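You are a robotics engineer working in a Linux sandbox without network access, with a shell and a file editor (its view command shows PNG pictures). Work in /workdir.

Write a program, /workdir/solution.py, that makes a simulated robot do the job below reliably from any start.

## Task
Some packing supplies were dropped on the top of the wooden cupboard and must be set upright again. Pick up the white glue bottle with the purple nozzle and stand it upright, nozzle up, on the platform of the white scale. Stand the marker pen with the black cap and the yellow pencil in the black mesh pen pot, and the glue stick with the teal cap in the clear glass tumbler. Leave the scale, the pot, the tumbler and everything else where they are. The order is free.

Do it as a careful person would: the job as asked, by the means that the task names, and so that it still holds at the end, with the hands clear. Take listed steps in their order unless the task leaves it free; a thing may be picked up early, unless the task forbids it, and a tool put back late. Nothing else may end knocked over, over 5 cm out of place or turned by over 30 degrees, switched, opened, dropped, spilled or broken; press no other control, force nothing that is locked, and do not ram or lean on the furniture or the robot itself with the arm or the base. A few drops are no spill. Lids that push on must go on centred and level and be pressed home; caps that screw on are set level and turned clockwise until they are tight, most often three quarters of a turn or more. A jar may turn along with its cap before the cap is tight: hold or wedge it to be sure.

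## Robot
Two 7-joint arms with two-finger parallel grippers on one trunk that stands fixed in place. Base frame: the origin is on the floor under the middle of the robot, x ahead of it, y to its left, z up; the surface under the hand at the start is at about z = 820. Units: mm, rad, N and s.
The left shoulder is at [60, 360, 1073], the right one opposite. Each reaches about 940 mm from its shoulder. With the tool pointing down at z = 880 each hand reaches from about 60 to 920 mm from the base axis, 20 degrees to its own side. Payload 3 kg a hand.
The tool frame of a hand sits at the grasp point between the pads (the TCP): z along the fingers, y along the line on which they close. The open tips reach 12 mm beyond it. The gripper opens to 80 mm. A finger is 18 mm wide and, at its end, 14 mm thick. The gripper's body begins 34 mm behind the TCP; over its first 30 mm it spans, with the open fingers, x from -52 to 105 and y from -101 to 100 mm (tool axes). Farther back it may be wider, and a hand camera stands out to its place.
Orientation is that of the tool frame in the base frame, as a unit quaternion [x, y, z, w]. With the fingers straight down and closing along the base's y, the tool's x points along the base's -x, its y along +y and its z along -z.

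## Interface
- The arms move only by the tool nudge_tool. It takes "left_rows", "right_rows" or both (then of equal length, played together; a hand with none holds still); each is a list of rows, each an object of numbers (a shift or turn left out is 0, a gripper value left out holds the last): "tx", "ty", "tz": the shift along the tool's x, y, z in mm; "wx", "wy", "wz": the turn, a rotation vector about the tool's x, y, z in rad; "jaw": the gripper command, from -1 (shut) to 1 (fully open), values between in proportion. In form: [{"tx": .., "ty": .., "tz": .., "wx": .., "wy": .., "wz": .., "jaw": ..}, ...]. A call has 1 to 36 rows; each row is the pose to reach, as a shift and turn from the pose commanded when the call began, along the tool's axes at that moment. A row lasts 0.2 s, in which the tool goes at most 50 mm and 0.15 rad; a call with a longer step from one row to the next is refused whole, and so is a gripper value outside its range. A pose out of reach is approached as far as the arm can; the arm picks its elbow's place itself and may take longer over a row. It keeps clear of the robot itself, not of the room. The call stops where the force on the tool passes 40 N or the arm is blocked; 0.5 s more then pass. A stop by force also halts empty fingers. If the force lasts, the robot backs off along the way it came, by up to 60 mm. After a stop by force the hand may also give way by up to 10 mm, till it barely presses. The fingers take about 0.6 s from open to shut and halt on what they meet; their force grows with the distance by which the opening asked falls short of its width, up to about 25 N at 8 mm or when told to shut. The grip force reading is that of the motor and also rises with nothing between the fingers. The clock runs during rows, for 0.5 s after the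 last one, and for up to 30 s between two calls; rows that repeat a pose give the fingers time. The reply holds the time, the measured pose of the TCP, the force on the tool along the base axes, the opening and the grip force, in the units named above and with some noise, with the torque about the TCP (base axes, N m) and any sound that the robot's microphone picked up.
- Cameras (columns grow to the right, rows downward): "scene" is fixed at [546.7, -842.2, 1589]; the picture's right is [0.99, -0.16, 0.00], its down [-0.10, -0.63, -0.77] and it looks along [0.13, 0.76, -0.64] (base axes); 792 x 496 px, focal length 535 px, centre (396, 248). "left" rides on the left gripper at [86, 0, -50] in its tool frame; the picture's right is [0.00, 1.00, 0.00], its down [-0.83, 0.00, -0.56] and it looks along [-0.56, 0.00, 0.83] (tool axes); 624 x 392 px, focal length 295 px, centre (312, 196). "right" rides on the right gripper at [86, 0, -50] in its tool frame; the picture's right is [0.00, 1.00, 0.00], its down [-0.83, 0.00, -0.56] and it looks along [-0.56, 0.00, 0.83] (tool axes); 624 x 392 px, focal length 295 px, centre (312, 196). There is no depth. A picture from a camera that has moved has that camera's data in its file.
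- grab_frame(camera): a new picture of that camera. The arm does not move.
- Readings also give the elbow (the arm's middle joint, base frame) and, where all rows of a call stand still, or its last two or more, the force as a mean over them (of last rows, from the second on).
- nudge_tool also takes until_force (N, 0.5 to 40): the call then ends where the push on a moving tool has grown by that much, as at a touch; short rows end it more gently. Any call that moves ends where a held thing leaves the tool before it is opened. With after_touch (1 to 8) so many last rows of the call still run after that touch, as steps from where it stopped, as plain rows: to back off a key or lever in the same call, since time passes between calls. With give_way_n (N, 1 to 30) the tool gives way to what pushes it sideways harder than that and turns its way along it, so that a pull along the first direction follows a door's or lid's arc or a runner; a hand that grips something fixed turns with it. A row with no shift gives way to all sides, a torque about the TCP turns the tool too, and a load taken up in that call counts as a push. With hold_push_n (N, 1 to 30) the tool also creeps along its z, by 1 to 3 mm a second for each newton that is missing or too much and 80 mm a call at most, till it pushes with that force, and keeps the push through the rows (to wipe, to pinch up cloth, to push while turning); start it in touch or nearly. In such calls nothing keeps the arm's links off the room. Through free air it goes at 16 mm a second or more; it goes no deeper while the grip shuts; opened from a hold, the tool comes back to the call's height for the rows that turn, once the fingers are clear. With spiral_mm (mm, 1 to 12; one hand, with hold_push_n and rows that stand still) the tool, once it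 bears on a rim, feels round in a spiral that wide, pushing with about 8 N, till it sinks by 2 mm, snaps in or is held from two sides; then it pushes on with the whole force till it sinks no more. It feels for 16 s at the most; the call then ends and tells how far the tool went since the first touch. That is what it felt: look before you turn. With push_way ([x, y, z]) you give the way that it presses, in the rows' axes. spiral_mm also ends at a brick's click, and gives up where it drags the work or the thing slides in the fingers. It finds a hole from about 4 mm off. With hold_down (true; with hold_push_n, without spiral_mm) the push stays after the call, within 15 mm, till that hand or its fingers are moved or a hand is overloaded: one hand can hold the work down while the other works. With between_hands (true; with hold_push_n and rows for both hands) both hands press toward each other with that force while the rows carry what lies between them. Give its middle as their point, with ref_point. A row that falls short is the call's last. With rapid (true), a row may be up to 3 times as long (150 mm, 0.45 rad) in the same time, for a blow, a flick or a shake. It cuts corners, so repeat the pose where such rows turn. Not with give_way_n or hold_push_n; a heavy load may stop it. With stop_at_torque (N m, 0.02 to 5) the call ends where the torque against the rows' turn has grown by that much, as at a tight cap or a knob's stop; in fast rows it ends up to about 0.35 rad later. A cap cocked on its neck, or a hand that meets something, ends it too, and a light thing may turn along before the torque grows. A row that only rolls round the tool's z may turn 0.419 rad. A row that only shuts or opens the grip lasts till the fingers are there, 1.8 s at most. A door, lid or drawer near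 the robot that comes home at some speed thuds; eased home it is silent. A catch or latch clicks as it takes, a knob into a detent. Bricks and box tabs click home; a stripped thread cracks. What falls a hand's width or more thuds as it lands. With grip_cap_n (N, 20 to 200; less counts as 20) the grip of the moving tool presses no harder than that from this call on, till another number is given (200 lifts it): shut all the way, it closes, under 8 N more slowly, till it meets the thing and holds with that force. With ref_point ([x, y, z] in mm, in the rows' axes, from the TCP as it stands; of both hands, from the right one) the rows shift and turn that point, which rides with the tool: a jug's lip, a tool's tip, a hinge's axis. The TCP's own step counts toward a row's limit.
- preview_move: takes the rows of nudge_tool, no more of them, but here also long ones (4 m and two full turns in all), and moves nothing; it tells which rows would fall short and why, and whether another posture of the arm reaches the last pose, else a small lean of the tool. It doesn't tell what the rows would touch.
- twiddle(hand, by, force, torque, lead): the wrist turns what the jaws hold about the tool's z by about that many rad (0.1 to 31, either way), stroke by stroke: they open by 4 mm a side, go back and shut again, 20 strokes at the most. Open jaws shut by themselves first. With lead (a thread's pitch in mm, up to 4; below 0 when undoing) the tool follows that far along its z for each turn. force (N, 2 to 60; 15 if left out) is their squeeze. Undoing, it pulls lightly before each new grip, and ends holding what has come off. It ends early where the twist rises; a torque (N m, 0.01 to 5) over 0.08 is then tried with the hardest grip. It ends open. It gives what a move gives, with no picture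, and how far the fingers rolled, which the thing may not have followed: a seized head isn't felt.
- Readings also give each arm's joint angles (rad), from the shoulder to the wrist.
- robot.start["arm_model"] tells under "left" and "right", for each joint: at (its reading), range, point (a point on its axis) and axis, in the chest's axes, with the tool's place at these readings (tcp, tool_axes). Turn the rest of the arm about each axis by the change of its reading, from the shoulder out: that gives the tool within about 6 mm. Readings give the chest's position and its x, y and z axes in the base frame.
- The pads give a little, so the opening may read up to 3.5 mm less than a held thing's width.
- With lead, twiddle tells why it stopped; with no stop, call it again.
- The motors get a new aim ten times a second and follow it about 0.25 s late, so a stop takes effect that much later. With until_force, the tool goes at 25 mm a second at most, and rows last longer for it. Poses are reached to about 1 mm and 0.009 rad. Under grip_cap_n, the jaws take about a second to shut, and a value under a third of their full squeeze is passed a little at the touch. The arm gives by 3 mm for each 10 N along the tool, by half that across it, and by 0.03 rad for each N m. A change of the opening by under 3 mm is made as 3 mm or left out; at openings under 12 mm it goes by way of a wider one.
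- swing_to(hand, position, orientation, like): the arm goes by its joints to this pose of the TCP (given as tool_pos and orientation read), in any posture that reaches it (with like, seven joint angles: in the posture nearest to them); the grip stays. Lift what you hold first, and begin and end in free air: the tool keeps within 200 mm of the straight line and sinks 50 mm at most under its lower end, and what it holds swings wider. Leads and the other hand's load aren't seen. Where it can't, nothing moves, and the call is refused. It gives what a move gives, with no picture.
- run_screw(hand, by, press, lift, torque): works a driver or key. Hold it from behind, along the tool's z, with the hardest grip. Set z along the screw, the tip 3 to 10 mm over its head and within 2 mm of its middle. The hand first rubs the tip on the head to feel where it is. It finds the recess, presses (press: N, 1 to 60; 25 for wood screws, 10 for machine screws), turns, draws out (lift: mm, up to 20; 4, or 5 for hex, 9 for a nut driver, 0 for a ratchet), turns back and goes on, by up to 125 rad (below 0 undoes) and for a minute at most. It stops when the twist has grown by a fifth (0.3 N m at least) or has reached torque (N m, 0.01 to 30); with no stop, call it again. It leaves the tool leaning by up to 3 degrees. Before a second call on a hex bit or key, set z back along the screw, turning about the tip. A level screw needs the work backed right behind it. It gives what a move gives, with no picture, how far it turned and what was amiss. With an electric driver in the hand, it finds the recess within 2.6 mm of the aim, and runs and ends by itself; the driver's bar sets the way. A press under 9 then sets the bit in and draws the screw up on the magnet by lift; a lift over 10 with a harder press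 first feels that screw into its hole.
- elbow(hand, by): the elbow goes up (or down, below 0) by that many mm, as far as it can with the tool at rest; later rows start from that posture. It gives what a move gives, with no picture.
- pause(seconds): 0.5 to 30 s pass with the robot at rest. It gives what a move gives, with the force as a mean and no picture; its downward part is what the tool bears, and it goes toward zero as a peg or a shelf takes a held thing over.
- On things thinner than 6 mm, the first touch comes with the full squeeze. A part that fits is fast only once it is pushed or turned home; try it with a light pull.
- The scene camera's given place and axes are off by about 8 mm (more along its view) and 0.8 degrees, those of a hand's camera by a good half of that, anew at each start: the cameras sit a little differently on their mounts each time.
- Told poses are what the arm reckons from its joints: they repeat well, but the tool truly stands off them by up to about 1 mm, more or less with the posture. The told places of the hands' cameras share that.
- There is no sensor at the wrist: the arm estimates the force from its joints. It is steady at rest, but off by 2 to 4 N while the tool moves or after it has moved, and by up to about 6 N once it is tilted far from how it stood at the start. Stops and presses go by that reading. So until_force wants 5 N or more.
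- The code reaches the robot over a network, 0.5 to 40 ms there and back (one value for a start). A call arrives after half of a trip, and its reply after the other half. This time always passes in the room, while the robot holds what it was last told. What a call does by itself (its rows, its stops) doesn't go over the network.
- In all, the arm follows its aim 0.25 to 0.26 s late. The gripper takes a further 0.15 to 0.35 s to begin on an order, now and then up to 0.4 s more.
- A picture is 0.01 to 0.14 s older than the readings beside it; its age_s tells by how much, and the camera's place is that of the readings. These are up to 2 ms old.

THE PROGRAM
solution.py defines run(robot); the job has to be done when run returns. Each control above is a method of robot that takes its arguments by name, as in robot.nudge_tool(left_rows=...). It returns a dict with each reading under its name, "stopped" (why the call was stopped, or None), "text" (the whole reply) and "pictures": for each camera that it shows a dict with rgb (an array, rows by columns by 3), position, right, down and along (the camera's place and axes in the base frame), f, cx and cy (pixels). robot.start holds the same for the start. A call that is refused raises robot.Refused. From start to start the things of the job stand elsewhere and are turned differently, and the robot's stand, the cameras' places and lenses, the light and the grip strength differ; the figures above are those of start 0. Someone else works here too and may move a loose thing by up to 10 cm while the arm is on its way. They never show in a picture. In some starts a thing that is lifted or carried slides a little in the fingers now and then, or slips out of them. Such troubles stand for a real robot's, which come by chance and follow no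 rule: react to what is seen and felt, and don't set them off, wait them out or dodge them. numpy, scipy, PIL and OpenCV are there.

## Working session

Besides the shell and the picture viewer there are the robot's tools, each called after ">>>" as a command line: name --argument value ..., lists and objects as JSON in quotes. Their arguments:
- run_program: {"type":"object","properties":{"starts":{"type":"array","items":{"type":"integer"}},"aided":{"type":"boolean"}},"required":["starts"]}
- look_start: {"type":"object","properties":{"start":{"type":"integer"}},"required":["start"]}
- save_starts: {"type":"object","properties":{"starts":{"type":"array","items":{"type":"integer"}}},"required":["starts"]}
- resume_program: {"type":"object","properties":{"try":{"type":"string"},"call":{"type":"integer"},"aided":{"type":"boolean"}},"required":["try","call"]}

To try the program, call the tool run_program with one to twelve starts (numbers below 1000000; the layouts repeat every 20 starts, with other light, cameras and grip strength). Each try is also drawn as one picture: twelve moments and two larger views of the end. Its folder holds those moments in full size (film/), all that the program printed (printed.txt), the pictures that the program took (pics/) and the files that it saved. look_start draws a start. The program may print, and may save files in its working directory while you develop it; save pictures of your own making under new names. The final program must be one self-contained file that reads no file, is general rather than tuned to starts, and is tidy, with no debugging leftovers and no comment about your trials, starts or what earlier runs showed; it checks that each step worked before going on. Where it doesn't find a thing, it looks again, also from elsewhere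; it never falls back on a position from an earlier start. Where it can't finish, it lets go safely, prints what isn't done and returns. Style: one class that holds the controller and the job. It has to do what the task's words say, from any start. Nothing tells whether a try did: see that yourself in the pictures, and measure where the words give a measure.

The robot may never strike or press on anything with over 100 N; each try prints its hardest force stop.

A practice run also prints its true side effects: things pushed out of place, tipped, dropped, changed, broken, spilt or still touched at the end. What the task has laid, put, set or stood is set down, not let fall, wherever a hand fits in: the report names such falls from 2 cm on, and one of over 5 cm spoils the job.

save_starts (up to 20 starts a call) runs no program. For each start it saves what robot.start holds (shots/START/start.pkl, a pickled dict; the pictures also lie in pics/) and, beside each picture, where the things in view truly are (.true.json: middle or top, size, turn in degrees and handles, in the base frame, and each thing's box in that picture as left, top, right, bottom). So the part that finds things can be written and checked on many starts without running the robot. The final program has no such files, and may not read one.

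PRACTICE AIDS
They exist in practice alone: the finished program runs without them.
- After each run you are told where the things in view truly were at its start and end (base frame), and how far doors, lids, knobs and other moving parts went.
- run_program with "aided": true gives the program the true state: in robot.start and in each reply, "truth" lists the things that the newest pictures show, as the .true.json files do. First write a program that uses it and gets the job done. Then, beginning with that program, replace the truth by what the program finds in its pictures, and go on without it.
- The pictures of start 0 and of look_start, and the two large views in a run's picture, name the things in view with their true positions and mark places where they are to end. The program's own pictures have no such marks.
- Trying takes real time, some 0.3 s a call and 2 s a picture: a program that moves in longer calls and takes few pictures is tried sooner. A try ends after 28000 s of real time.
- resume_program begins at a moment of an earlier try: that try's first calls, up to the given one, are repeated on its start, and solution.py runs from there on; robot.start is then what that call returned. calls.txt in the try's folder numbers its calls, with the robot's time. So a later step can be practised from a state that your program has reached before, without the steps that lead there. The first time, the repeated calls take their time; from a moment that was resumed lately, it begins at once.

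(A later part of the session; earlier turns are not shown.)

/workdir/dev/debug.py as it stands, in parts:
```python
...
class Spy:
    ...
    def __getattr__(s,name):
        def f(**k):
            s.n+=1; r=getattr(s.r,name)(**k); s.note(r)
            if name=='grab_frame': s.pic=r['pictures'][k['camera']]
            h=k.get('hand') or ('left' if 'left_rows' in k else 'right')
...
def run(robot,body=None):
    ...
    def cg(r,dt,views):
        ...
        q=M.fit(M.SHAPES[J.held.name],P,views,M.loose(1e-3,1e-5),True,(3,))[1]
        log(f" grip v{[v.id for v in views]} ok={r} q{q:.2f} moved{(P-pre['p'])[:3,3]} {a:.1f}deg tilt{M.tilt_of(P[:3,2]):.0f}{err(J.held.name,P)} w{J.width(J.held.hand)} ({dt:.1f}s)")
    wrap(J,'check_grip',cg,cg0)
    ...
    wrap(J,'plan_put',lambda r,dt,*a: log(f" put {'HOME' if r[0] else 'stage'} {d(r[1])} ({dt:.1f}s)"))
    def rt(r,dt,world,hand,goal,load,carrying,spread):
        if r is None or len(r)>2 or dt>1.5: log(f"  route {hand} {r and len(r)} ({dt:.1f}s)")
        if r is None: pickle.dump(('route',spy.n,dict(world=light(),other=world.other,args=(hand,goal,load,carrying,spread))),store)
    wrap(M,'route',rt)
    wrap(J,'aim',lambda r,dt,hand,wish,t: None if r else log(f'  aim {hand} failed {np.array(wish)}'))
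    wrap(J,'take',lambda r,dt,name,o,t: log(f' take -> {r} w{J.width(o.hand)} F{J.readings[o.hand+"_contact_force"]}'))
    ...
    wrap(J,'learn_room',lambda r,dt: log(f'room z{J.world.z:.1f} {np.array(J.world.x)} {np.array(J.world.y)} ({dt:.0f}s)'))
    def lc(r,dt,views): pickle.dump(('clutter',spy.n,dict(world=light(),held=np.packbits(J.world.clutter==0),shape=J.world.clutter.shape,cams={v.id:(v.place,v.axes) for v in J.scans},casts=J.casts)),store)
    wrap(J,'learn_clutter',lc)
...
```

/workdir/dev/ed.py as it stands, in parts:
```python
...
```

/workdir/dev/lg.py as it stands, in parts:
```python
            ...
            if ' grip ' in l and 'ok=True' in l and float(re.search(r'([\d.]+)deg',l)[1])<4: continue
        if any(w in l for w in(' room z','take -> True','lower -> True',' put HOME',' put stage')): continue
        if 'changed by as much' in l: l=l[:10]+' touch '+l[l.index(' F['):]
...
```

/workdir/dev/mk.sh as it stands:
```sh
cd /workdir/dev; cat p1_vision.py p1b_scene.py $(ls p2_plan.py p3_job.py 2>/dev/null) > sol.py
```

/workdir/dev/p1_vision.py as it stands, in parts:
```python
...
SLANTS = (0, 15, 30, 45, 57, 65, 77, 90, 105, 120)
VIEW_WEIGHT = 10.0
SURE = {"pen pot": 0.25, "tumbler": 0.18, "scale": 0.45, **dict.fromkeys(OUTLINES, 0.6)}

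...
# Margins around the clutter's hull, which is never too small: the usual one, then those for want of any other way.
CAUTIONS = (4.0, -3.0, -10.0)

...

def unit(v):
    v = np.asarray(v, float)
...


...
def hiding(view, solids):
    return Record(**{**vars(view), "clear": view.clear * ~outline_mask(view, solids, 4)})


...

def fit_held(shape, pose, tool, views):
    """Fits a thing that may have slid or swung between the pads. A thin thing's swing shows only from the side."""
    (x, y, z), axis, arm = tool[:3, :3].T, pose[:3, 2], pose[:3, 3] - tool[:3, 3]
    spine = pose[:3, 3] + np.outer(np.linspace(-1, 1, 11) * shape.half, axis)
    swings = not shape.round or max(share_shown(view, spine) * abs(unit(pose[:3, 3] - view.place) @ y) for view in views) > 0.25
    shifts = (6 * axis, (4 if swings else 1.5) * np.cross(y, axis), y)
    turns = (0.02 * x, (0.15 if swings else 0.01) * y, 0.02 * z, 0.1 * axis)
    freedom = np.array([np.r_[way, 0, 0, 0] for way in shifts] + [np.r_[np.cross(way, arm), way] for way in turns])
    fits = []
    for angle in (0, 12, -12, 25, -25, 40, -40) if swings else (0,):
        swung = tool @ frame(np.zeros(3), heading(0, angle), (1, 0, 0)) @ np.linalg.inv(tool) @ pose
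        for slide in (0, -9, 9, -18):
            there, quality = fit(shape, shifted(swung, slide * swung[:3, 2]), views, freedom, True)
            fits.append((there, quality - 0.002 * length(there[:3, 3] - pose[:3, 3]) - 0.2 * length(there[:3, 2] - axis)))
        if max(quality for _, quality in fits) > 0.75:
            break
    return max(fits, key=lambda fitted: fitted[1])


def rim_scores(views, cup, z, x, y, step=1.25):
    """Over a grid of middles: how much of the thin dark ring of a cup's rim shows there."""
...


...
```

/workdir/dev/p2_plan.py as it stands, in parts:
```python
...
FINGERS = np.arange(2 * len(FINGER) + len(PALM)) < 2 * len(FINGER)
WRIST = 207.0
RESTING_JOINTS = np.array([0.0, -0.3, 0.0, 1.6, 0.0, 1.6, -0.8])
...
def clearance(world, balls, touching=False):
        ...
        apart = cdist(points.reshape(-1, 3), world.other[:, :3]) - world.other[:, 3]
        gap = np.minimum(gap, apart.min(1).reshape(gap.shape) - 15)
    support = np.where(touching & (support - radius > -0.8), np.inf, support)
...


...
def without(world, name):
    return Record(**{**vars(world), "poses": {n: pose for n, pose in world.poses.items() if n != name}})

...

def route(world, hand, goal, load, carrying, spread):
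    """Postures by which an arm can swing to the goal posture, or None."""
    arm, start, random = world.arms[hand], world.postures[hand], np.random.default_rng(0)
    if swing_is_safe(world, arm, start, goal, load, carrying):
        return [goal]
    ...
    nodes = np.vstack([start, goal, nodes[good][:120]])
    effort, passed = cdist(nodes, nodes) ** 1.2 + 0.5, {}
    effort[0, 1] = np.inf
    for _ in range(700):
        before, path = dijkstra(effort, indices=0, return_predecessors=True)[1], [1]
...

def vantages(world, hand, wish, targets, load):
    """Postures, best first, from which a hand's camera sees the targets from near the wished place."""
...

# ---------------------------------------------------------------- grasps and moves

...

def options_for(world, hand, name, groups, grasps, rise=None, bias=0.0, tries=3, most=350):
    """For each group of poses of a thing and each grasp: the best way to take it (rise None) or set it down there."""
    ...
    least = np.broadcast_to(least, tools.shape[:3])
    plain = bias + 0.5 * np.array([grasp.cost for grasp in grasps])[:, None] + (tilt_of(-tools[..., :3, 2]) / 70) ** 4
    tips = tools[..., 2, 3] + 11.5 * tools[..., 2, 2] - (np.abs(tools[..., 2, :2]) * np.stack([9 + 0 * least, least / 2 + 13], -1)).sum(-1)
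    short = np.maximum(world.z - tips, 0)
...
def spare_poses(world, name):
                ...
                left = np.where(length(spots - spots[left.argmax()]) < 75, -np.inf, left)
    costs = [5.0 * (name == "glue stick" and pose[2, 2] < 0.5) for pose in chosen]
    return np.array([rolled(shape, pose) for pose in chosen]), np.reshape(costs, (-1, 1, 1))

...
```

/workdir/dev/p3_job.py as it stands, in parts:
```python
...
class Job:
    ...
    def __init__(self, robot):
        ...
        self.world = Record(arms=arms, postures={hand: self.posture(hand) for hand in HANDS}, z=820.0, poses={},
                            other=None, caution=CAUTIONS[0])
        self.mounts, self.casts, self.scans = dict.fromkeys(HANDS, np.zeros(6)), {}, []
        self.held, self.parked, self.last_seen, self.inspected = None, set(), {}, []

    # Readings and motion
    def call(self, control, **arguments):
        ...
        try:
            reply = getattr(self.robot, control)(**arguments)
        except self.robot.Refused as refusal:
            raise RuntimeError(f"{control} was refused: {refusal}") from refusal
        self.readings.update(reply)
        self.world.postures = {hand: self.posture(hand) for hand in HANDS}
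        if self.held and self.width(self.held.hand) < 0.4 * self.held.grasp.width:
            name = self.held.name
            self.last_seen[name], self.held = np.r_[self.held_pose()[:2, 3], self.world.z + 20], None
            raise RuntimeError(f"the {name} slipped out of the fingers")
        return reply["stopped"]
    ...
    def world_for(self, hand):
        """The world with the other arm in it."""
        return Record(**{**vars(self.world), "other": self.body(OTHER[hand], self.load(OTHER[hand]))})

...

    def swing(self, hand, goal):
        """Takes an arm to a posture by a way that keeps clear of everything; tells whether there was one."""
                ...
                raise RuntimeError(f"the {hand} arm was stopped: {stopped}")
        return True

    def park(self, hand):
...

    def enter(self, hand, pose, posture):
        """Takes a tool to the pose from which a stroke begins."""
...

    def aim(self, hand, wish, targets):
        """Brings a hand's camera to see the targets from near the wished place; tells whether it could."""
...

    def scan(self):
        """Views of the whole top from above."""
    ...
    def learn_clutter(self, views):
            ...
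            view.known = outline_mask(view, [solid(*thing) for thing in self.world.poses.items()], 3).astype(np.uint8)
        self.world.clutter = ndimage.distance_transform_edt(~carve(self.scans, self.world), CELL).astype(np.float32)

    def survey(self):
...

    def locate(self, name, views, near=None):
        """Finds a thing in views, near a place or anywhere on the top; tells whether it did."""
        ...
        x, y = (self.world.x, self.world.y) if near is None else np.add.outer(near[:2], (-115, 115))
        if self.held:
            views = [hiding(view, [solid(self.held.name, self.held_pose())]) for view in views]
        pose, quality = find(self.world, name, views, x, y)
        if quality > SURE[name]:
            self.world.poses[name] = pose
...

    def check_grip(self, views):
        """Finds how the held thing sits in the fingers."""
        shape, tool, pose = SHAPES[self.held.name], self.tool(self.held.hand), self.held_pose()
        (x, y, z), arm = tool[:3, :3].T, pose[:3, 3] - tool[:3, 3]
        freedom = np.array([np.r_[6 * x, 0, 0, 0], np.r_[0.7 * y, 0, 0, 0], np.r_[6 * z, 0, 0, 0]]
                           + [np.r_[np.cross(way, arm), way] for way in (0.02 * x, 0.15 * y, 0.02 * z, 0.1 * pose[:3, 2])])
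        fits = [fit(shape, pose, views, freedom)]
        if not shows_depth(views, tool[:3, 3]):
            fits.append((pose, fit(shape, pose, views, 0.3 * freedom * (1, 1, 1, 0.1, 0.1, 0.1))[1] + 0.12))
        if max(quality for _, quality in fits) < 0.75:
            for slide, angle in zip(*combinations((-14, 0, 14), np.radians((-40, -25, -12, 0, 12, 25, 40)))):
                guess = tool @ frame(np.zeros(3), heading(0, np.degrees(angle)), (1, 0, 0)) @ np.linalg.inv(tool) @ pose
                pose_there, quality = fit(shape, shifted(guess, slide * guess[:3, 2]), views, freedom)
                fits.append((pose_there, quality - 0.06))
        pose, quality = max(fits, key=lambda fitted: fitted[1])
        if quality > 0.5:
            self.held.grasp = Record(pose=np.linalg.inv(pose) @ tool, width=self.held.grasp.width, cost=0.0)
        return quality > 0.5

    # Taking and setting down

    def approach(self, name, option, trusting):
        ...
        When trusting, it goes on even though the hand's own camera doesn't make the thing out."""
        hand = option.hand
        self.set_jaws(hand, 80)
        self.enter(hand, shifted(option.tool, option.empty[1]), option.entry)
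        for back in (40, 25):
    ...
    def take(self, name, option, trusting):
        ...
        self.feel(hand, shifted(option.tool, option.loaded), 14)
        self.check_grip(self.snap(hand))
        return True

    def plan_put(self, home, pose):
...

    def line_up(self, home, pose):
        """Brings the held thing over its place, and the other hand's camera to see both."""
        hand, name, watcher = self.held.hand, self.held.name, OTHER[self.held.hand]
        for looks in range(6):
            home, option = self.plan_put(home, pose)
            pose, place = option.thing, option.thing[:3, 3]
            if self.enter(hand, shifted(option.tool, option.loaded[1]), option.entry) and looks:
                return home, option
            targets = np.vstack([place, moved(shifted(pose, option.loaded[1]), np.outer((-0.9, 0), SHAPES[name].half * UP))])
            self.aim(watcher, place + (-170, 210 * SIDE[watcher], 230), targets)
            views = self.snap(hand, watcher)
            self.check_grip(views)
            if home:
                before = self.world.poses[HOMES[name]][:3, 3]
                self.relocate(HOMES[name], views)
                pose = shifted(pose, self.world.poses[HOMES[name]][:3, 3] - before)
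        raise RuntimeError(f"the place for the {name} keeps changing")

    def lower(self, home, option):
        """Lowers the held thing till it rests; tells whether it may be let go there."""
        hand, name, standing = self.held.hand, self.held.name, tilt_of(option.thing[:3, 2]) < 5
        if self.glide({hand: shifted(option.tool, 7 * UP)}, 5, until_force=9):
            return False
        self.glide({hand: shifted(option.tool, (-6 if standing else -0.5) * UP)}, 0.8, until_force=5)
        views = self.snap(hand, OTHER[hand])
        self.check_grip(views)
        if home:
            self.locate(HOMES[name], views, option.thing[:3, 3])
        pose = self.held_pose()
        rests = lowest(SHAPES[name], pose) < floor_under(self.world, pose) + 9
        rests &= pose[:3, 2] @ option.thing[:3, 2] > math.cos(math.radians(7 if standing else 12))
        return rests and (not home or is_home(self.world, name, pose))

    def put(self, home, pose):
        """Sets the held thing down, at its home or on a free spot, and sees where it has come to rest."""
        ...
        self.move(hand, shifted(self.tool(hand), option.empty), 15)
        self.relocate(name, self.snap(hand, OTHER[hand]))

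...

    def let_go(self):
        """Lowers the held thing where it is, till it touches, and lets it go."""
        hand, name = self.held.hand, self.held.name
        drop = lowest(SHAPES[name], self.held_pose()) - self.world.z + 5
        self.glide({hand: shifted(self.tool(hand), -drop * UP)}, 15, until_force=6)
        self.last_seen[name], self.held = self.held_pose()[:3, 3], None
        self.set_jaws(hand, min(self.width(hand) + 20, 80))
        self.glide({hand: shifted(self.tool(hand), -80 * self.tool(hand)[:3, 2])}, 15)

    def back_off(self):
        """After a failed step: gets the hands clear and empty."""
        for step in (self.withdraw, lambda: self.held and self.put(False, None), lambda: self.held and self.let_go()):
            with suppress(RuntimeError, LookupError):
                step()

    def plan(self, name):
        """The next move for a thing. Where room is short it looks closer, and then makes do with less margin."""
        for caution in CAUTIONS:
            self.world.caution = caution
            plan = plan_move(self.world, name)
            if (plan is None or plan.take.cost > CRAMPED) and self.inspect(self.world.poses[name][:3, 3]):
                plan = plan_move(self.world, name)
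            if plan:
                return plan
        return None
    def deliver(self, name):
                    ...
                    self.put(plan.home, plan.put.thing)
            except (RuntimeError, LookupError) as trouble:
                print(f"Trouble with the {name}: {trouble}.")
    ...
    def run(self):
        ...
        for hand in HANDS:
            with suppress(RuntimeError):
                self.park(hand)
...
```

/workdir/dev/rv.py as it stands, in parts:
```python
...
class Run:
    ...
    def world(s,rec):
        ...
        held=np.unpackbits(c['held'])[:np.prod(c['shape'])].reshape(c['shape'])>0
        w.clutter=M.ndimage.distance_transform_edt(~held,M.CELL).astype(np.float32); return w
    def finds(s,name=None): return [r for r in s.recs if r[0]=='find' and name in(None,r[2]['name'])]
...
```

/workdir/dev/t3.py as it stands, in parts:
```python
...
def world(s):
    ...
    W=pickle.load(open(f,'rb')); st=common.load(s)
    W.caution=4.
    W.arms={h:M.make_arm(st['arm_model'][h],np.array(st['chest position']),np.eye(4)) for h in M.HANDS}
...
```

```bash
cd /workdir/dev; python - <<'E'
from ed import *
f='p1_vision.py'
sub(f,'''SURE = {"pen pot": 0.25, "tumbler": 0.18, "scale": 0.45, **dict.fromkeys(OUTLINES, 0.6)}''',
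'''SURE = {"pen pot": 0.25, "tumbler": 0.18, "scale": 0.45, "glue stick": 0.53, "glue bottle": 0.6, "marker": 0.6, "pencil": 0.6}''')
sub(f,'CAUTIONS = (4.0, -3.0, -10.0)','CAUTIONS = (4.0, -3.0, -10.0, -17.0)')
sub(f,'VIEW_WEIGHT = 10.0\n','BOTTLE_BALANCE = -22.0\nVIEW_WEIGHT = 10.0\n')
between(f,'def fit_held','def rim_scores','''def fit_held(shape, pose, tool, views):
    """Fits a thing that may have slid or swung between the pads. A swing shows well only from the side."""
    (x, y, z), axis, arm = tool[:3, :3].T, pose[:3, 2], pose[:3, 3] - tool[:3, 3]
    spine = np.outer(np.linspace(-1, 1, 11), shape.half * UP)
    aside = max(share_shown(view, moved(pose, spine)) * abs(unit(pose[:3, 3] - view.place) @ y) for view in views) > 0.25
    shifts = (4 * axis, (4 if aside else 1.5) * np.cross(y, axis), y)
    turns = (0.02 * x, (0.15 if aside else 0.02) * y, 0.02 * z, 0.1 * axis)
    freedom = np.array([np.r_[way, 0, 0, 0] for way in shifts] + [np.r_[np.cross(way, arm), way] for way in turns])
    fits = [fit(shape, pose, views, loose(0.5, 0.005), True, (3, 3))]
    for angle in (0, 12, -12, 25, -25, 40, -40) if aside or not shape.round else (0,):
        swung = tool @ frame(np.zeros(3), heading(0, angle), (1, 0, 0)) @ np.linalg.inv(tool) @ pose
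        for slide in (0, -9, 9, -18, 18):
            there, quality = fit(shape, shifted(swung, slide * swung[:3, 2]), views, freedom, True)
            fits.append((there, quality - 0.1 * ramp(length(moved(there - pose, spine)).max(), 2, 15)))
        if max(quality for _, quality in fits) > 0.7:
            break
    return max(fits, key=lambda fitted: fitted[1])


''')
f='p2_plan.py'
between(f,'def vantages','# ---------------------------------------------------------------- grasps','''def hidden_share(world, places, targets):
    """For each place of a camera: the share of the targets that it can't see."""
    sights = targets + np.linspace(0.06, 0.9, 20)[:, None, None, None] * (places[:, None] - targets)
    sights = np.concatenate([sights, np.zeros(sights.shape[:-1] + (1,))], -1)
    return (clearance(world, np.moveaxis(sights, 0, 2)) < 0).mean(1)


def vantages(world, hand, places, costs, target, load):
    """Postures, best first, in which a hand's camera looks at the target from one of these places."""
    arm = world.arms[hand]
    cameras = frame(places[:, None], (target - places)[:, None], heading(np.arange(5, 360, 30)))
    cameras[..., :3, :3] = cameras[..., :3, :3] @ turn([-0.15, 0, 0])
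    tools = (cameras @ np.linalg.inv(arm.camera)).reshape(-1, 4, 4)
    cost = np.repeat(costs, cameras.shape[1]) + reach_cost(arm, tools) + np.where(tools[:, 0, 3] > 400, 0, np.inf)
    live = np.isfinite(cost)
    cost[live] += tightness(clearance(world, placed(tools[live], load)) - 38)
    order = [k for k in np.argsort(cost)[:120] if np.isfinite(cost[k])]
    if not order:
        return []
    postures, effort = best_postures(world, hand, tools[order])
    effort += cost[order] + 0.5 * length(postures - world.postures[hand])
    return [postures[k] for k in np.argsort(effort)[:4] if np.isfinite(effort[k])]


''')
sub(f,'''def route(world, hand, goal, load, carrying, spread):
    """Postures by which an arm can swing to the goal posture, or None."""
    arm, start, random = world.arms[hand], world.postures[hand], np.random.default_rng(0)
    if swing_is_safe(world, arm, start, goal, load, carrying):''','''def route(world, hand, goal, load, carrying, spread, stride):
    """Postures, a stride apart at most, by which an arm can swing to the goal posture, or None."""
    arm, start, random = world.arms[hand], world.postures[hand], np.random.default_rng(0)
    if length(goal - start) < stride and swing_is_safe(world, arm, start, goal, load, carrying):''')
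sub(f,'''    effort, passed = cdist(nodes, nodes) ** 1.2 + 0.5, {}
    effort[0, 1] = np.inf
''','''    apart, passed = cdist(nodes, nodes), {}
    effort = np.where(apart < stride, apart ** 1.2 + 0.5, np.inf)
''')
sub(f,'''def options_for(world''','''def handicap(world, name, things, tools):
    """The cost of the twist that the heavy bottle puts on the pads, and of poses like those that have failed."""
    cost = (tilt_of(-tools[..., :3, 2]) / 70) ** 4
    for failed in world.failed:
        cost += 4 * (length(moved(tools - failed, 100 * np.eye(3))).max(-1) < 35)
    if name == "glue bottle":
        arm = things[..., :3, 3] + BOTTLE_BALANCE * things[..., :3, 2] - tools[..., :3, 3]
        lever = np.abs((np.cross(arm, UP) * tools[..., :3, 1]).sum(-1))
        cost += np.where(lever < 55, (lever / 38) ** 4, np.inf)
    return cost


def options_for(world''')
sub(f,'''[:, None] + (tilt_of(-tools[..., :3, 2]) / 70) ** 4
    tips''','''[:, None] + handicap(world, name, groups[:, None], tools)
    tips''')
sub(f,'''    costs = [5.0 * (name == "glue stick" and pose[2, 2] < 0.5) for pose in chosen]
''','''    costs = [5 * (name == "glue stick" and pose[2, 2] < 0.5) + 4 * ramp(pose[0, 3] - front, 130, 60) for pose in chosen]
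''')
f='p3_job.py'
sub(f,'''                            other=None, caution=CAUTIONS[0])''','''                            other=None, caution=CAUTIONS[0], failed=[])''')
sub(f,'''        self.held, self.parked, self.last_seen, self.inspected = None, set(), {}, []
''','''        self.held, self.aimed, self.parked, self.last_seen, self.inspected = None, None, set(), {}, []
        self.troubles = (RuntimeError, LookupError, robot.Refused)
''')
sub(f,'''        try:
            reply = getattr(self.robot, control)(**arguments)
        except self.robot.Refused as refusal:
            raise RuntimeError(f"{control} was refused: {refusal}") from refusal
''','''        reply = getattr(self.robot, control)(**arguments)
''')
sub(f,'''            self.last_seen[name], self.held = np.r_[self.held_pose()[:2, 3], self.world.z + 20], None
''','''            self.last_seen[name], self.held, self.aimed = np.r_[self.held_pose()[:2, 3], self.world.z + 20], None, None
''')
between(f,'    def swing(self','    def enter(','''    def hop(self, hand, posture):
        pose = forward(self.world.arms[hand], posture[None])[0][0]
        self.parked.discard(hand)
        stopped = self.call("swing_to", hand=hand, position=pose[:3, 3].tolist(), like=posture.tolist(),
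                            orientation=Rotation.from_matrix(pose[:3, :3]).as_quat().tolist())
        if stopped:
            raise RuntimeError(f"the {hand} arm was stopped: {stopped}")

    def swing(self, hand, goal):
        """Takes an arm to a posture by a way that keeps clear of everything; tells whether there was one."""
        stride = np.inf
        for spread in (0.45, 0.8, 0.6):
            hops = route(self.world_for(hand), hand, goal, self.load(hand), self.holds(hand), spread, stride)
            try:
                for posture in hops or ():
                    self.hop(hand, posture)
                if hops:
                    return True
            except self.robot.Refused:
                stride = max(0.7 * length(posture - self.posture(hand)), 0.8)
        return False

    def park(self, hand):
        if hand not in self.parked and not self.holds(hand):
            poses = np.array([pointing(PARKING * (1, SIDE[hand], 1), spin) for spin in range(0, 360, 45)])
            postures, cost = best_postures(self.world_for(hand), hand, poses)
            cost += length(postures - self.posture(hand))
            if not any(self.swing(hand, postures[k]) for k in np.argsort(cost)[:3] if np.isfinite(cost[k])):
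                raise RuntimeError(f"the {hand} arm found no way out")
            self.parked.add(hand)

''')
between(f,'    def aim(self','    def scan(','''    def aim(self, world, hand, places, costs, target):
        """Brings a hand's camera to look at the target from one of these places; tells whether it could."""
        return any(self.swing(hand, posture) for posture in vantages(world, hand, places, costs, target, self.load(hand)))

    def look(self, wish, target):
        """Views of the target from near the wished place, by the hand of that side."""
        hand, target = "left" if wish[1] > 0 else "right", np.array(target)
        hand = OTHER[hand] if self.holds(hand) else hand
        if abs(self.tool(OTHER[hand])[1, 3] - wish[1]) < 450:
            self.park(OTHER[hand])
        world, places = self.world_for(hand), wish + np.vstack([np.zeros(3)] + [SPOKES * far for far in (50, 110, 190)])
        costs = length(places - wish) / 50 + 6 * hidden_share(world, places, target[None])
        return self.snap(hand) if self.aim(world, hand, places, costs, target) else []

    def watch(self, option):
        """Brings the free hand's camera to see the held thing from the side, and out of the way of setting it down."""
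        hand, rise = self.held.hand, option.loaded[1]
        spine = moved(option.thing, np.outer(np.linspace(-0.9, 0.9, 7), SHAPES[self.held.name].half * UP))
        way, far, tilt = combinations(np.arange(0, 360, 15), (270, 350, 450), (36, 49, 62, 75))
        sights, target = heading(way, tilt), option.thing[:3, 3] + 0.4 * rise
        places, body = target + far[:, None] * sights, self.body(hand, hand_balls(self.width(hand)))
        lowered = altered(self.world, other=body - np.r_[rise, ARM_GAP])
        costs = far / 100 + np.abs(tilt - 60) / 15 - 4 * np.abs(sights @ option.tool[:3, 1])
        swept = np.vstack([self.body(hand, self.load(hand))] + [body + np.r_[end - rise, 0] for end in (0 * UP, option.empty[1])])
        self.aim(altered(self.world, other=swept), OTHER[hand], places, costs + 10 * hidden_share(lowered, places, spine), target)

''')
sub(f,'''        return Record(**{**vars(self.world), "other": self.body(OTHER[hand], self.load(OTHER[hand]))})''','''        return altered(self.world, other=self.body(OTHER[hand], self.load(OTHER[hand])))''')
sub(f,'''        self.world.clutter = ndimage.distance_transform_edt(~carve(self.scans, self.world), CELL).astype(np.float32)
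''','''        self.world.clutter = distances(carve(self.scans, self.world))
''')
sub(f,'''        if self.held:
            views = [hiding(view, [solid(self.held.name, self.held_pose())]) for view in views]
        pose, quality = find(self.world, name, views, x, y)
''','''        pose, quality = find(self.world, name, self.past_held(views), x, y)
''')
sub(f,'''    def locate(self, name''','''    def past_held(self, views):
        """These views without what the held thing hides in them."""
        return [hiding(view, [solid(self.held.name, self.held_pose())]) for view in views] if self.held else views

    def locate(self, name''')
between(f,'    def check_grip','    # Taking and setting','''    def check_grip(self, views):
        """Finds how the held thing sits in the fingers."""
        tool = self.tool(self.held.hand)
        pose, quality = fit_held(SHAPES[self.held.name], self.held_pose(), tool, views)
        if quality > 0.4:
            self.held.grasp = Record(pose=np.linalg.inv(pose) @ tool, width=self.held.grasp.width, cost=0.0)

    def check_home(self, name, views):
        """Tells whether a home stands where it stood. If these views show it elsewhere, it is looked at anew."""
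        known = self.world.poses[name]
        place, outline = known[:3, 3], solid(name, known)
        views = [view for view in self.past_held(views) if share_shown(view, outline) > 0.6 and tilt_of(unit(view.place - place)) < 65]
        if views:
            pose, quality = find(self.world, name, views, *np.add.outer(place[:2], (-115, 115)))
            if quality > SURE[name] and length(pose[:3, 3] - place) > 12:
                self.locate(name, views + self.look(pose[:3, 3] + LOOKS[1], pose[:3, 3]), place)
                return False
        return True

''')
sub(f,'''        hand = option.hand
        self.set_jaws(hand, 80)
''','''        hand, self.aimed = option.hand, option.tool
        self.set_jaws(hand, 80)
''')
sub(f,'''        self.check_grip(self.snap(hand))
        return True
''','''        return True
''')
between(f,'    def line_up','    def put(self','''    def line_up(self, home, pose):
        """Brings the held thing over its place, and the other hand's camera to see both."""
        hand, name, checked = self.held.hand, self.held.name, False
        for looks in range(7):
            home, option = self.plan_put(home, pose)
            pose, self.aimed = option.thing, option.tool
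            if self.enter(hand, shifted(option.tool, option.loaded[1]), option.entry) and checked:
                return home, option
            self.watch(option)
            views = self.snap(*HANDS)
            self.check_grip(views)
            checked = not home or looks > 3 or self.check_home(HOMES[name], views)
        raise RuntimeError(f"the place for the {name} keeps changing")

    def lower(self, home, option):
        """Lowers the held thing till it rests; tells whether it may be let go there."""
        hand, name, tilt = self.held.hand, self.held.name, tilt_of(option.thing[:3, 2])
        touched = (self.glide({hand: shifted(option.tool, 7 * UP)}, 5, until_force=9)
                   or self.glide({hand: shifted(option.tool, (-2 if abs(tilt - 90) < 10 else -6) * UP)}, 0.8, until_force=5))
        if self.tool(hand)[2, 3] > option.tool[2, 3] + 25:
            return False
        views = self.snap(*HANDS)
        self.check_grip(views)
        if home and not self.check_home(HOMES[name], views) and not is_home(self.world, name, self.held_pose()):
            return False
        pose = self.held_pose()
        rests = lowest(SHAPES[name], pose) < floor_under(self.world, pose) + (25 if touched and SHAPES[name].round else 9)
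        true = pose[:3, 2] @ option.thing[:3, 2] > math.cos(math.radians(7 if tilt < 5 else 12))
        return rests and true and (not home or is_home(self.world, name, pose))

''')
sub(f,'''        self.relocate(name, self.snap(hand, OTHER[hand]))''','''        self.aimed = None
        self.relocate(name, self.snap(*HANDS))''')
between(f,'    def let_go','    def plan(self','''    def let_go(self):
        """Lowers the held thing over the freest spot nearby, till it touches, and lets it go."""
        hand, name, tool = self.held.hand, self.held.name, self.tool(self.held.hand)
        drop = (lowest(SHAPES[name], self.held_pose()) - self.world.z) * UP
        sides = level_grid(0, 30, (-150, 91), (-150, 151)).reshape(-1, 3)
        ways = along_way(tool, np.stack([sides, sides - drop + 12 * UP], 1))
        gap = clearance(self.world_for(hand), placed(ways, self.load(hand)), True).min(0)
        inset = self.held_pose()[0, 3] + sides[:, 0] - self.world.x[0] - SHAPES[name].half
        self.glide({hand: shifted(tool, sides[np.argmax(np.minimum(np.minimum(gap, inset), 30) - 0.05 * length(sides))])}, 15)
        self.glide({hand: shifted(self.tool(hand), -drop - 5 * UP)}, 15, until_force=6)
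        self.last_seen[name], self.held = self.held_pose()[:3, 3], None
        self.set_jaws(hand, min(self.width(hand) + 20, 80))
        self.glide({hand: shifted(self.tool(hand), -80 * self.tool(hand)[:3, 2])}, 15)

    def back_off(self):
        """After a failed step: notes the pose it aimed at, and gets the hands clear and empty."""
        if self.aimed is not None:
            self.world.failed.append(self.aimed)
        for step in (self.withdraw, lambda: self.held and self.put(False, None), lambda: self.held and self.let_go()):
            with suppress(*self.troubles):
                step()
        self.aimed = None

''')
sub(f,'''            except (RuntimeError, LookupError) as trouble:''','''            except self.troubles as trouble:''')
sub(f,'''with suppress(RuntimeError, LookupError):''','''with suppress(*self.troubles):''')
sub(f,'''with suppress(RuntimeError):''','''with suppress(*self.troubles):''')
f='p2_plan.py'
sub(f,'''    return Record(**{**vars(world), "poses": {n: pose for n, pose in world.poses.items() if n != name}})''','''    return altered(world, poses={other: pose for other, pose in world.poses.items() if other != name})''')
sub(f,'apart.min(1).reshape(gap.shape) - 15)','apart.min(1).reshape(gap.shape) - ARM_GAP)')
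sub(f,'WRIST = 207.0','WRIST, ARM_GAP = 207.0, 15.0')
f='p1_vision.py'
sub(f,'''    return Record(**{**vars(view), "clear": view.clear * ~outline_mask(view, solids, 4)})''','''    return altered(view, clear=view.clear * ~outline_mask(view, solids, 4))''')
sub(f,'''def unit(v):''','''def altered(record, **changes):
    return Record(**{**vars(record), **changes})


def unit(v):''')
open('p1b_scene.py','a').write('''

def distances(held):
    """How far each cell lies outside these cells; below 0 deep inside them."""
    outside, inside = (ndimage.distance_transform_edt(cells, CELL) for cells in (~held, held))
    return (outside - np.maximum(inside - CELL, 0)).astype(np.float32)
''')
f='debug.py'
sub(f,'J.world.clutter==0','J.world.clutter<=0')
sub(f,'def rt(r,dt,world,hand,goal,load,carrying,spread):','def rt(r,dt,world,hand,goal,load,carrying,spread,stride):')
sub(f,'carrying,spread))),store)','carrying,spread,stride))),store)')
sub(f,"""wrap(J,'aim',lambda r,dt,hand,wish,t: None if r else log(f'  aim {hand} failed {np.array(wish)}'))""","""wrap(J,'aim',lambda r,dt,w,hand,places,costs,t: None if r else log(f'  aim {hand} failed {t}'))
    def wa(r,dt,o):
        h=M.OTHER[J.held.hand]; c=(J.tool(h)@J.world.arms[h].camera)[:3,3]-o.thing[:3,3]; log(f"  watch d{M.length(c):.0f} el{90-M.tilt_of(M.unit(c)):.0f} side{abs(M.unit(c)@o.tool[:3,1]):.2f} ({dt:.1f}s)")
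    wrap(J,'watch',wa)
    wrap(J,'let_go',None,lambda: log('LET GO'))""")
sub(f,"""            s.n+=1; r=getattr(s.r,name)(**k); s.note(r)
""","""            s.n+=1
            try: r=getattr(s.r,name)(**k)
            except s.Refused as e:
                s.log(f"   REFUSED {name} {e} {k if name=='swing_to' else ''} from {s.J.world.postures}".replace('\\n',' ')); raise
            s.note(r)
""")
sub(f,' ok={r} q',' ok=True q')
sub('rv.py',"w.clutter=M.ndimage.distance_transform_edt(~held,M.CELL).astype(np.float32); return w","w.clutter=M.distances(held); w.failed=getattr(w,'failed',[]); return w")
sub('t3.py',"W.caution=4.","W.caution=4.; W.failed=[]; W.clutter=M.distances(W.clutter<=0)")
sub('lg.py',"' put HOME',' put stage'","' put HOME',' put stage',' watch d'")
E
sh mk.sh; python t11.py 010_start16 010_start10 010_start1 010_start8 2>&1 | tail -40
```

```text
start16 100 bottle [32] e0 [ 0.4 -2.1  2.3] -> [  0.3 -10.7   3.7] q0.51 10deg
start16 211 marker [60] e0 [-2.1 -1.9  1. ] -> [-1.8 -2.7  0.7] q0.34 0deg
start16 280 pencil [77] e0 [-0.5  0.7  2. ] -> [-0.5  0.4  1.9] q0.22 0deg
start16 292 pencil [80, 81] e0 [ 0.2 -3.2  0.9] -> [ 0.6 -1.2  1. ] q0.38 1deg
start10 56 bottle [19] e0 [0.2 1.  3.9] -> [0.1 1.4 3.8] q0.48 0deg
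start10 64 bottle [20, 21] e0 [ 1.   4.5 27.5] -> [-0.8 -2.   0.3] q0.54 33deg
start10 88 bottle [26] e0 [-0.3 15.7 39.8] -> [-0.6 -4.  10.3] q0.44 41deg
start10 112 bottle [31] e0 [ 0.3 -1.3  0.8] -> [ 0.5 -1.4  0.3] q0.40 0deg
start10 124 bottle [34, 35] e0 [-0.1  0.7  0.7] -> [-0.4  0.7  1.3] q0.49 0deg
start10 164  stick [45, 46] e0 [ 9.3 -0.5 -2.7] -> [-0.   1.2 -0.9] q0.67 18deg
start10 170  stick [47, 48] e0 [ 9.  -0.3 -2.6] -> [-0.5  1.   0.5] q0.69 18deg
start10 190  stick [53] e0 [1.7 0.5 0.8] -> [-0.   0.8  1.1] q0.49 0deg
start10 326 pencil [91] e0 [ 0.8 -0.3  1.9] -> [-4.8  0.3  2.3] q0.40 0deg
start10 331 pencil [92, 93] e0 [ 0.4 20.9 22.4] -> [ 0.5 19.6 22.8] q0.42 0deg
start10 337 pencil [94, 95] e0 [ 0.1  6.1 -0.9] -> [ 0.   5.9 -1.2] q0.77 0deg
start1 61  stick [20, 21] e0 [ 0.2  0.1 -0.1] -> [-0.  -0.2 -0. ] q0.42 0deg
start1 263 pencil [75, 76] e0 [-0.7 -3.4  3.4] -> [-0.8 -2.9  3.3] q0.78 0deg
start8 136 bottle [42, 43] e0 [1.1 0.1 4.4] -> [-4.2  0.4  2.1] q0.62 2deg
start8 232 bottle [69, 70] e0 [ 2.7 -1.4  8.7] -> [ 1.2 -0.1  6.1] q0.71 1deg
90 [2.4 1.9 0.7]
```

```bash
cd /workdir/dev; (python t3.py 0 1 2 3 4 5 6 7 8 9 > /tmp/a.txt 2>&1 & python t3.py 10 11 12 13 14 15 16 17 18 19 > /tmp/b.txt 2>&1; wait); cat /tmp/a.txt /tmp/b.txt | grep -E "bottle|NONE|Error" | cut -c1-200
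```

```text
 0 bottle NONE 3s
 1 bottle | r s-10 phi90 w66/80 g0.8 [t0 cam^ c6.7]->[t90 cam^ c15.9] 5s
 2 bottle | r s-50 phi105 w65/80 g4.2 [t18 camv c12.3]->[t18 camv c25.8] @[666 100] z0 | l s-30 phi77 w66/80 g0.2 [t13 camv c3.1]->[t77 cam^ c9.4] 9s
 3 bottle | r s-30 phi105 w65/80 g3.2 [t18 cam^ c6.1]->[t18 cam^ c19.8] @[748 -20] z0 | l s0 phi65 w66/80 g1.2 [t25 camv c4.1]->[t65 cam^ c7.8] 6s
 4 bottle | r s-50 phi105 w66/80 g1.2 [t15 cam^ c7.0]->[t15 cam^ c19.5] @[668 140] z0 | l s-20 phi77 w66/80 g0.2 [t13 camv c3.2]->[t77 cam^ c8.2] 8s
 5 bottle | r s-30 phi77 w65/80 g3.2 [t16 camv c9.8]->[t77 cam^ c19.3] 5s
 6 bottle | r s0 phi65 w66/80 g1.2 [t25 camv c12.3]->[t65 cam^ c16.8] 2s
 7 bottle | r s-40 phi105 w66/80 g0.8 [t15 cam^ c5.6]->[t15 cam^ c17.4] @[716 200] z0 | l s-10 phi90 w66/80 g0.8 [t0 cam^ c2.8]->[t90 cam^ c10.6] 5s
 8 bottle | r s-70 phi90 w65/80 g5.2 [t10 cam^ c22.9]->[t10 cam^ c39.4] @[666 160] z0 | l s-30 phi77 w66/80 g0.2 [t13 camv c3.1]->[t77 cam^ c9.3] 5s
 9 bottle | r s-20 phi105 w66/80 g0.2 [t15 cam^ c3.1]->[t15 cam^ c14.7] @[718 140] z0 | l s-30 phi77 w66/80 g0.2 [t13 camv c3.2]->[t77 cam^ c9.5] 9s
10 bottle | r s54 phi57 w28/54 g4.0 [t28 camv c5.8]->[t57 camv c11.5] 2s
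11 bottle | r s0 phi65 w66/80 g1.2 [t21 cam^ c3.8]->[t25 camv c19.3] @[646 -60] z0 | l s-10 phi90 w66/80 g0.8 [t0 cam^ c3.0]->[t90 cam^ c10.8] 6s
12 bottle | r s54 phi45 w28/54 g4.0 [t17 camv c5.0]->[t45 camv c9.1] 3s
13 bottle | r s-20 phi105 w65/80 g3.2 [t18 cam^ c6.0]->[t18 cam^ c19.1] @[ 666 -280] z0 | r s-10 phi77 w66/80 g0.8 [t13 camv c2.6]->[t77 cam^ c8.3] 8s
14 bottle | r s-30 phi105 w66/80 g0.2 [t15 cam^ c5.3]->[t15 cam^ c17.1] @[ 648 -160] z0 | l s-20 phi77 w66/80 g0.2 [t13 camv c2.9]->[t77 cam^ c7.9] 12s
15 bottle | r s-30 phi105 w65/80 g3.2 [t18 cam^ c6.0]->[t18 cam^ c19.6] @[ 686 -280] z0 | r s-10 phi77 w66/80 g0.8 [t13 camv c3.9]->[t77 cam^ c9.6] 8s
16  stick NONE 3s
16 bottle | r s-50 phi90 w66/80 g2.2 [t0 cam^ c11.1]->[t0 cam^ c23.6] @[ 648 -340] z0 | r s-10 phi77 w66/80 g0.8 [t13 camv c2.4]->[t77 cam^ c7.6] 6s
17 bottle | r s-20 phi77 w66/80 g0.2 [t13 camv c4.3]->[t77 cam^ c10.8] 4s
18 bottle | r s-10 phi77 w66/80 g0.8 [t13 camv c3.1]->[t77 cam^ c9.0] 3s
19 bottle | r s-40 phi105 w66/80 g0.8 [t15 cam^ c5.6]->[t15 cam^ c19.0] @[ 746 -120] z0 | l s-10 phi65 w66/80 g1.8 [t25 camv c4.5]->[t65 cam^ c8.7] 7s
```

```bash
cd /workdir/dev; python - <<'E'
from ed import *
sub('t3.py',"""            p=M.plan_move(W,n)
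""","""            for W.caution in M.CAUTIONS:
                p=M.plan_move(W,n)
                if p: break
                line+=' !'
""")
E
python t3.py 0 16 | cut -c1-220; cat t9.py; grep -h -i "bottle" ../shots/0/pics/*scene*.true.json 2>/dev/null | head -3; ls ../shots/0 ../shots/0/pics
```

```text
 0  stick | l s22 phi30 w24/50 g0.0 [t30 camv c6.2]->[t30 camv c21.9] @[ 688 -180] z1 | r s33 phi0 w24/50 g1.0 [t0 cam^ c1.7]->[t0 cam^ c13.4] 7s
 0 bottle ! ! ! ! NONE 15s
 0 marker | l s56 phi77 w17/43 g0.6 [t13 camv c4.8]->[t13 camv c17.3] @[ 668 -160] z0 | r s56 phi57 w17/43 g0.6 [t33 cam^ c3.5]->[t49 camv c9.9] 7s
 0 pencil | r s55 phi77 w8/34 g1.0 [t13 camv c2.8]->[t69 cam^ c17.4] 2s
16  stick ! ! | l s33 phi57 w24/50 g1.0 [t57 cam^ c11.9]->[t57 cam^ c28.6] @[688 -60] z1 | r s33 phi0 w24/50 g1.0 [t0 cam^ c1.9]->[t0 cam^ c13.3] 9s
16 bottle | r s-50 phi90 w66/80 g2.2 [t0 cam^ c11.4]->[t0 cam^ c23.8] @[ 648 -340] z0 | r s-10 phi77 w66/80 g0.8 [t13 camv c2.4]->[t77 cam^ c7.6] 6s
16 marker | l s-12 phi90 w17/43 g0.0 [t0 cam^ c2.0]->[t0 cam^ c15.9] @[688 280] z0 | r s56 phi57 w17/43 g0.6 [t33 cam^ c4.7]->[t49 camv c10.8] 9s
16 pencil | r s55 phi77 w8/34 g1.0 [t13 camv c2.7]->[t69 cam^ c17.0] 2s
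from rv import *
import copy
from debug import d
R=Run(sys.argv[1])
for a in sys.argv[2:]:
    rec=[r for r in R.recs if r[0]=='plan' and a.split(':')[0] in r[2]['name']][int(a.split(':')[1])]; W0=R.world(rec); n=rec[2]['name']; W=M.without(W0,n); out=[]
    for g in M.GRASPS[n]:
        for P in M.rolled(M.SHAPES[n],W0.poses[n]):
            T=P@g.pose
            if T[2,2]>0.1: continue
            B=M.placed(T,M.hand_balls(min(g.width+14,80))); c=M.clearance(W,B[:,None],M.FINGERS[:,None]); k=c.argmin()
            W2=copy.copy(W); W2.poses={}; c2=M.clearance(W2,B[k][None,None],M.FINGERS[k])[0]
            r=min(M.reach_cost(W.arms[h],T) for h in M.HANDS)
            if np.isfinite(r): out.append((c[k],f"s{g.pose[2,3]:.0f} phi{M.tilt_of(-g.pose[:3,2]):.0f} w{g.width:.0f} z{T[:3,2]} x{T[:3,0]} ball{M.hand_balls(80.)[k]} at{B[k,:3]} {'clutter' if abs(c2-c[k])<1e-6 else 'thing'} r{r:.1f}"))
    print(a)
    for c,t in sorted(out)[::-1][:6]: print('  %.1f'%c,t)
    for h in M.HANDS:
        t=M.options_for(W0,h,n,M.rolled(M.SHAPES[n],W0.poses[n])[None],M.GRASPS[n],tries=6)
        for o in M.cheapest(t,4)[0]: print('   take',d(o))
{"time_s": 0.0, "things": [{"name": "craft glue bottle", "centre": [706.0, -343.0, 841.0], "size": [66.0, 42.0, 175.0], "yaw": 11.0, "tilt": 90, "foot_top_z": [818.0, 863.0], "box": [419, 361, 484, 459]}, {"name": "kitchen scale pan", "top": [714.0, 250.0, 838.0], "size": [146.0, 140.0], "yaw": -90.0}, {"name": "glue stick", "centre": [795.0, 545.0, 868.0], "size": [25.0, 24.0, 97.0], "yaw": 78.0, "tilt": 0, "foot_top_z": [820.0, 917.0], "box": [400, 114, 409, 148]}, {"name": "tumbler", "centre": [779.0, -358.0, 866.0], "size": [80.0, 78.0, 92.0], "yaw": -104.0, "tilt": 0, "foot_top_z": [820.0, 912.0], "box": [466, 357, 520, 431]}, {"name": "pencil",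 "centre": [717.0, -10.0, 824.0], "size": [172.0, 8.0, 8.0], "yaw": 0.0, "tilt": 1, "foot_top_z": [820.0, 829.0], "box": [371, 270, 430, 279]}, {"name": "pen pot", "centre": [852.0, -245.0, 869.0], "size": [80.0, 80.0, 98.0], "yaw": 160.0, "tilt": 0, "foot_top_z": [820.0, 918.0], "box": [485, 299, 540, 370]}, {"name": "marker pen", "centre": [780.0, 466.0, 829.0], "size": [135.0, 20.0, 18.0], "yaw": 178.0, "tilt": 0, "foot_top_z": [820.0, 838.0], "box": [379, 153, 428, 162]}, {"name": "kitchen scale tare button", "centre": [610.0, 195.0, 839.0], "handles": [[610.0, 195.0, 841.0]], "moves": "slides", "axis": [0.0, 0.0, -1.0], "now": -0.0, "shut_open": [0.0, 2.0], "box": [348, 213, 355, 218]}, {"name": "kitchen scale", "centre": [696.0, 250.0, 829.0], "size": [170.0, 220.0, 18.0], "yaw": -90.0, "tilt": 0, "foot_top_z": [820.0, 838.0], "box": [341, 179, 434, 226]}, {"name": "dispatch card", "centre": [626.0, -140.0, 821.0], "size": [127.0, 76.0, 1.0], "yaw": -85.0, "tilt": 0, "foot_top_z": [820.0, 821.0], "box": [351, 298, 404, 354]}, {"name": "dispatch card", "centre": [616.0, 20.0, 821.0], "size": [127.0, 76.0, 1.0], "yaw": -90.0, "tilt": 0, "foot_top_z": [820.0, 821.0], "box": [342, 250, 384, 293]}, {"name": "rubber stamp", "centre": [776.0, 50.0, 859.0], "size": [62.0, 32.0, 78.0], "yaw": -90.0, "tilt": 0, "foot_top_z": [820.0, 898.0], "handles": [[776.0, 50.0, 881.0]], "box": [424, 225, 443, 263]}, {"name": "ink pad", "centre": [826.0, -70.0, 828.0], "size": [110.0, 144.0, 16.0], "yaw": -90.0, "tilt": 0, "foot_top_z": [820.0, 836.0], "box": [429, 265, 511, 311]}, {"name": "sponge", "centre": [920.0, 220.0, 836.0], "corners": [[965.0, 250.0, 823.0], [875.0, 250.0, 823.0], [875.0, 190.0, 823.0], [965.0, 190.0, 849.0]], "top_z": 852.0, "box": [454, 186, 498, 213]}, {"name":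 "tape dispenser", "centre": [906.0, 430.0, 856.0], "size": [150.0, 58.0, 72.0], "yaw": -90.0, "tilt": 0, "foot_top_z": [820.0, 892.0], "box": [434, 132, 467, 177]}]}
../shots/0:
pics
start.pkl

../shots/0/pics:
000_left.json
000_left.png
000_left.true.json
000_right.json
000_right.png
000_right.true.json
000_scene.json
000_scene.png
000_scene.true.json
```

View /workdir/start0/pics/000_scene.png

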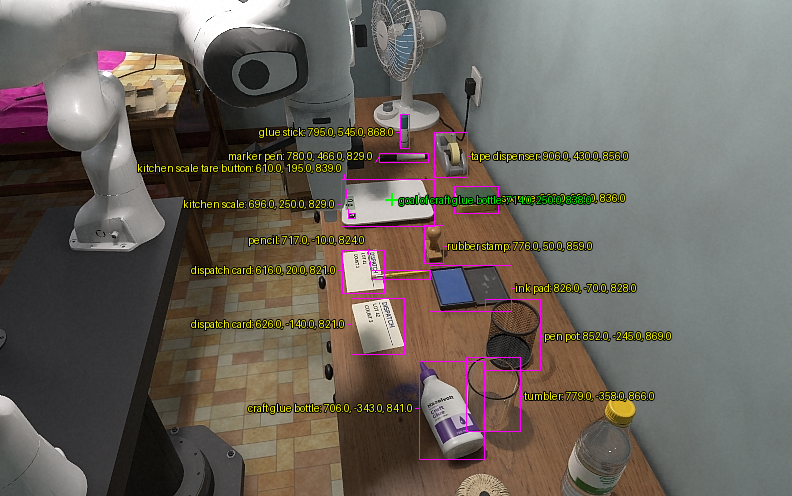

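```bash
cd /workdir/dev; cat > t6.py <<'E'
from t3 import *
import copy
from debug import d
W0=world(0); n='glue bottle'; W=M.without(W0,n); out=[]
for g in M.GRASPS[n]:
    for P in M.rolled(M.SHAPES[n],W0.poses[n]):
        T=P@g.pose
        if T[2,2]>0.1 or g.pose[2,3]>40: continue
        B=M.placed(T,M.hand_balls(min(g.width+12,80))); c=M.clearance(W,B[:,None],M.FINGERS[:,None]); k=c.argmin()
        W2=copy.copy(W); W2.poses={}; c2=M.clearance(W2,B[k][None,None],M.FINGERS[k])[0]
        out.append((c[k],f"s{g.pose[2,3]:.0f} phi{M.tilt_of(-g.pose[:3,2]):.0f} w{g.width:.0f} z{T[:3,2]} x{T[:3,0]} ball{M.hand_balls(80.)[k]} at{B[k,:3]} {'clutter' if abs(c2-c[k])<1e-6 else 'thing'} {M.handicap(W,n,P,T):.1f}"))
for c,t in sorted(out)[::-1][:8]: print('  %.1f'%c,t)
print(W0.poses[n])
for h in M.HANDS:
    t=M.options_for(W0,h,n,M.rolled(M.SHAPES[n],W0.poses[n])[None],M.GRASPS[n],tries=6)
    for o in M.cheapest(t,4)[0]: print('   take',d(o))
from rv import Run
R=Run('010_start10'); r=[r for r in R.recs if r[0]=='grip' and r[1]==88][0][2]; W=R.world([x for x in R.recs if x[0]=='plan' and x[1]==74][0]); W.poses.pop(n)
h=r['held']; P0=r['tool']@np.linalg.inv(h.grasp.pose); print(P0,r['tool'],R.raw[26]['truth']['craft glue bottle'])
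E
python t6.py
```

```text
  -8.7 s-60 phi120 w65 z[ 0.1  0.5 -0.9] x[-0.3  0.8  0.5] ball[-2.  47.   4.5  7. ] at[ 761.4 -392.8  850.1] thing 1.0
  -9.1 s-70 phi105 w66 z[-0.   0.3 -1. ] x[-0.2  0.9  0.3] ball[  0.  78. -56.  25.] at[ 798.7 -411.1  900.2] thing 2.5
  -9.1 s-70 phi105 w66 z[-0.   0.3 -1. ] x[-0.2  0.9  0.3] ball[  0.  78. -56.  25.] at[ 798.7 -411.1  896.2] thing 2.5
  -9.4 s-70 phi105 w65 z[-0.2  0.2 -1. ] x[-0.1  1.   0.3] ball[  0.  52. -56.  25.] at[ 782.4 -414.2  890.3] thing 2.4
  -9.7 s-60 phi120 w66 z[-0.1  0.5 -0.9] x[-0.2  0.9  0.5] ball[ 0.  50.  -8.   9.5] at[ 766.3 -396.5  850. ] thing 1.0
  -9.7 s-60 phi120 w66 z[-0.1  0.5 -0.9] x[-0.2  0.9  0.5] ball[ 0.  50.  -8.   9.5] at[ 766.3 -396.5  854. ] thing 1.0
  -9.8 s-70 phi105 w65 z[ 0.1  0.3 -1. ] x[-0.2  0.9  0.3] ball[  0.  78. -56.  25.] at[ 787.6 -413.2  912.8] thing 2.4
  -9.9 s-70 phi120 w66 z[-0.1  0.5 -0.9] x[ 0.2 -0.9 -0.5] ball[ 40.   0. -86.  13.] at[ 734.2 -487.9  897.6] clutter 2.6
[[  -1.     0.    -0.2  706. ]
 [  -0.2    0.     1.  -343. ]
 [   0.     1.     0.   841.7]
 [   0.     0.     0.     1. ]]
[[   1.    -0.     0.   601.7]
 [   0.    -0.    -1.  -313.3]
 [   0.     1.    -0.   976.8]
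 [   0.     0.     0.     1. ]] [[   0.    -1.    -0.   604. ]
 [  -0.9   -0.     0.4 -367.2]
 [  -0.4   -0.    -0.9  981. ]
 [   0.     0.     0.     1. ]] {'name': 'craft glue bottle', 'centre': [602.0, -329.0, 937.0], 'size': [66.0, 42.0, 175.0], 'yaw': -179.0, 'tilt': 37, 'foot_top_z': [853.0, 1020.0]}
```

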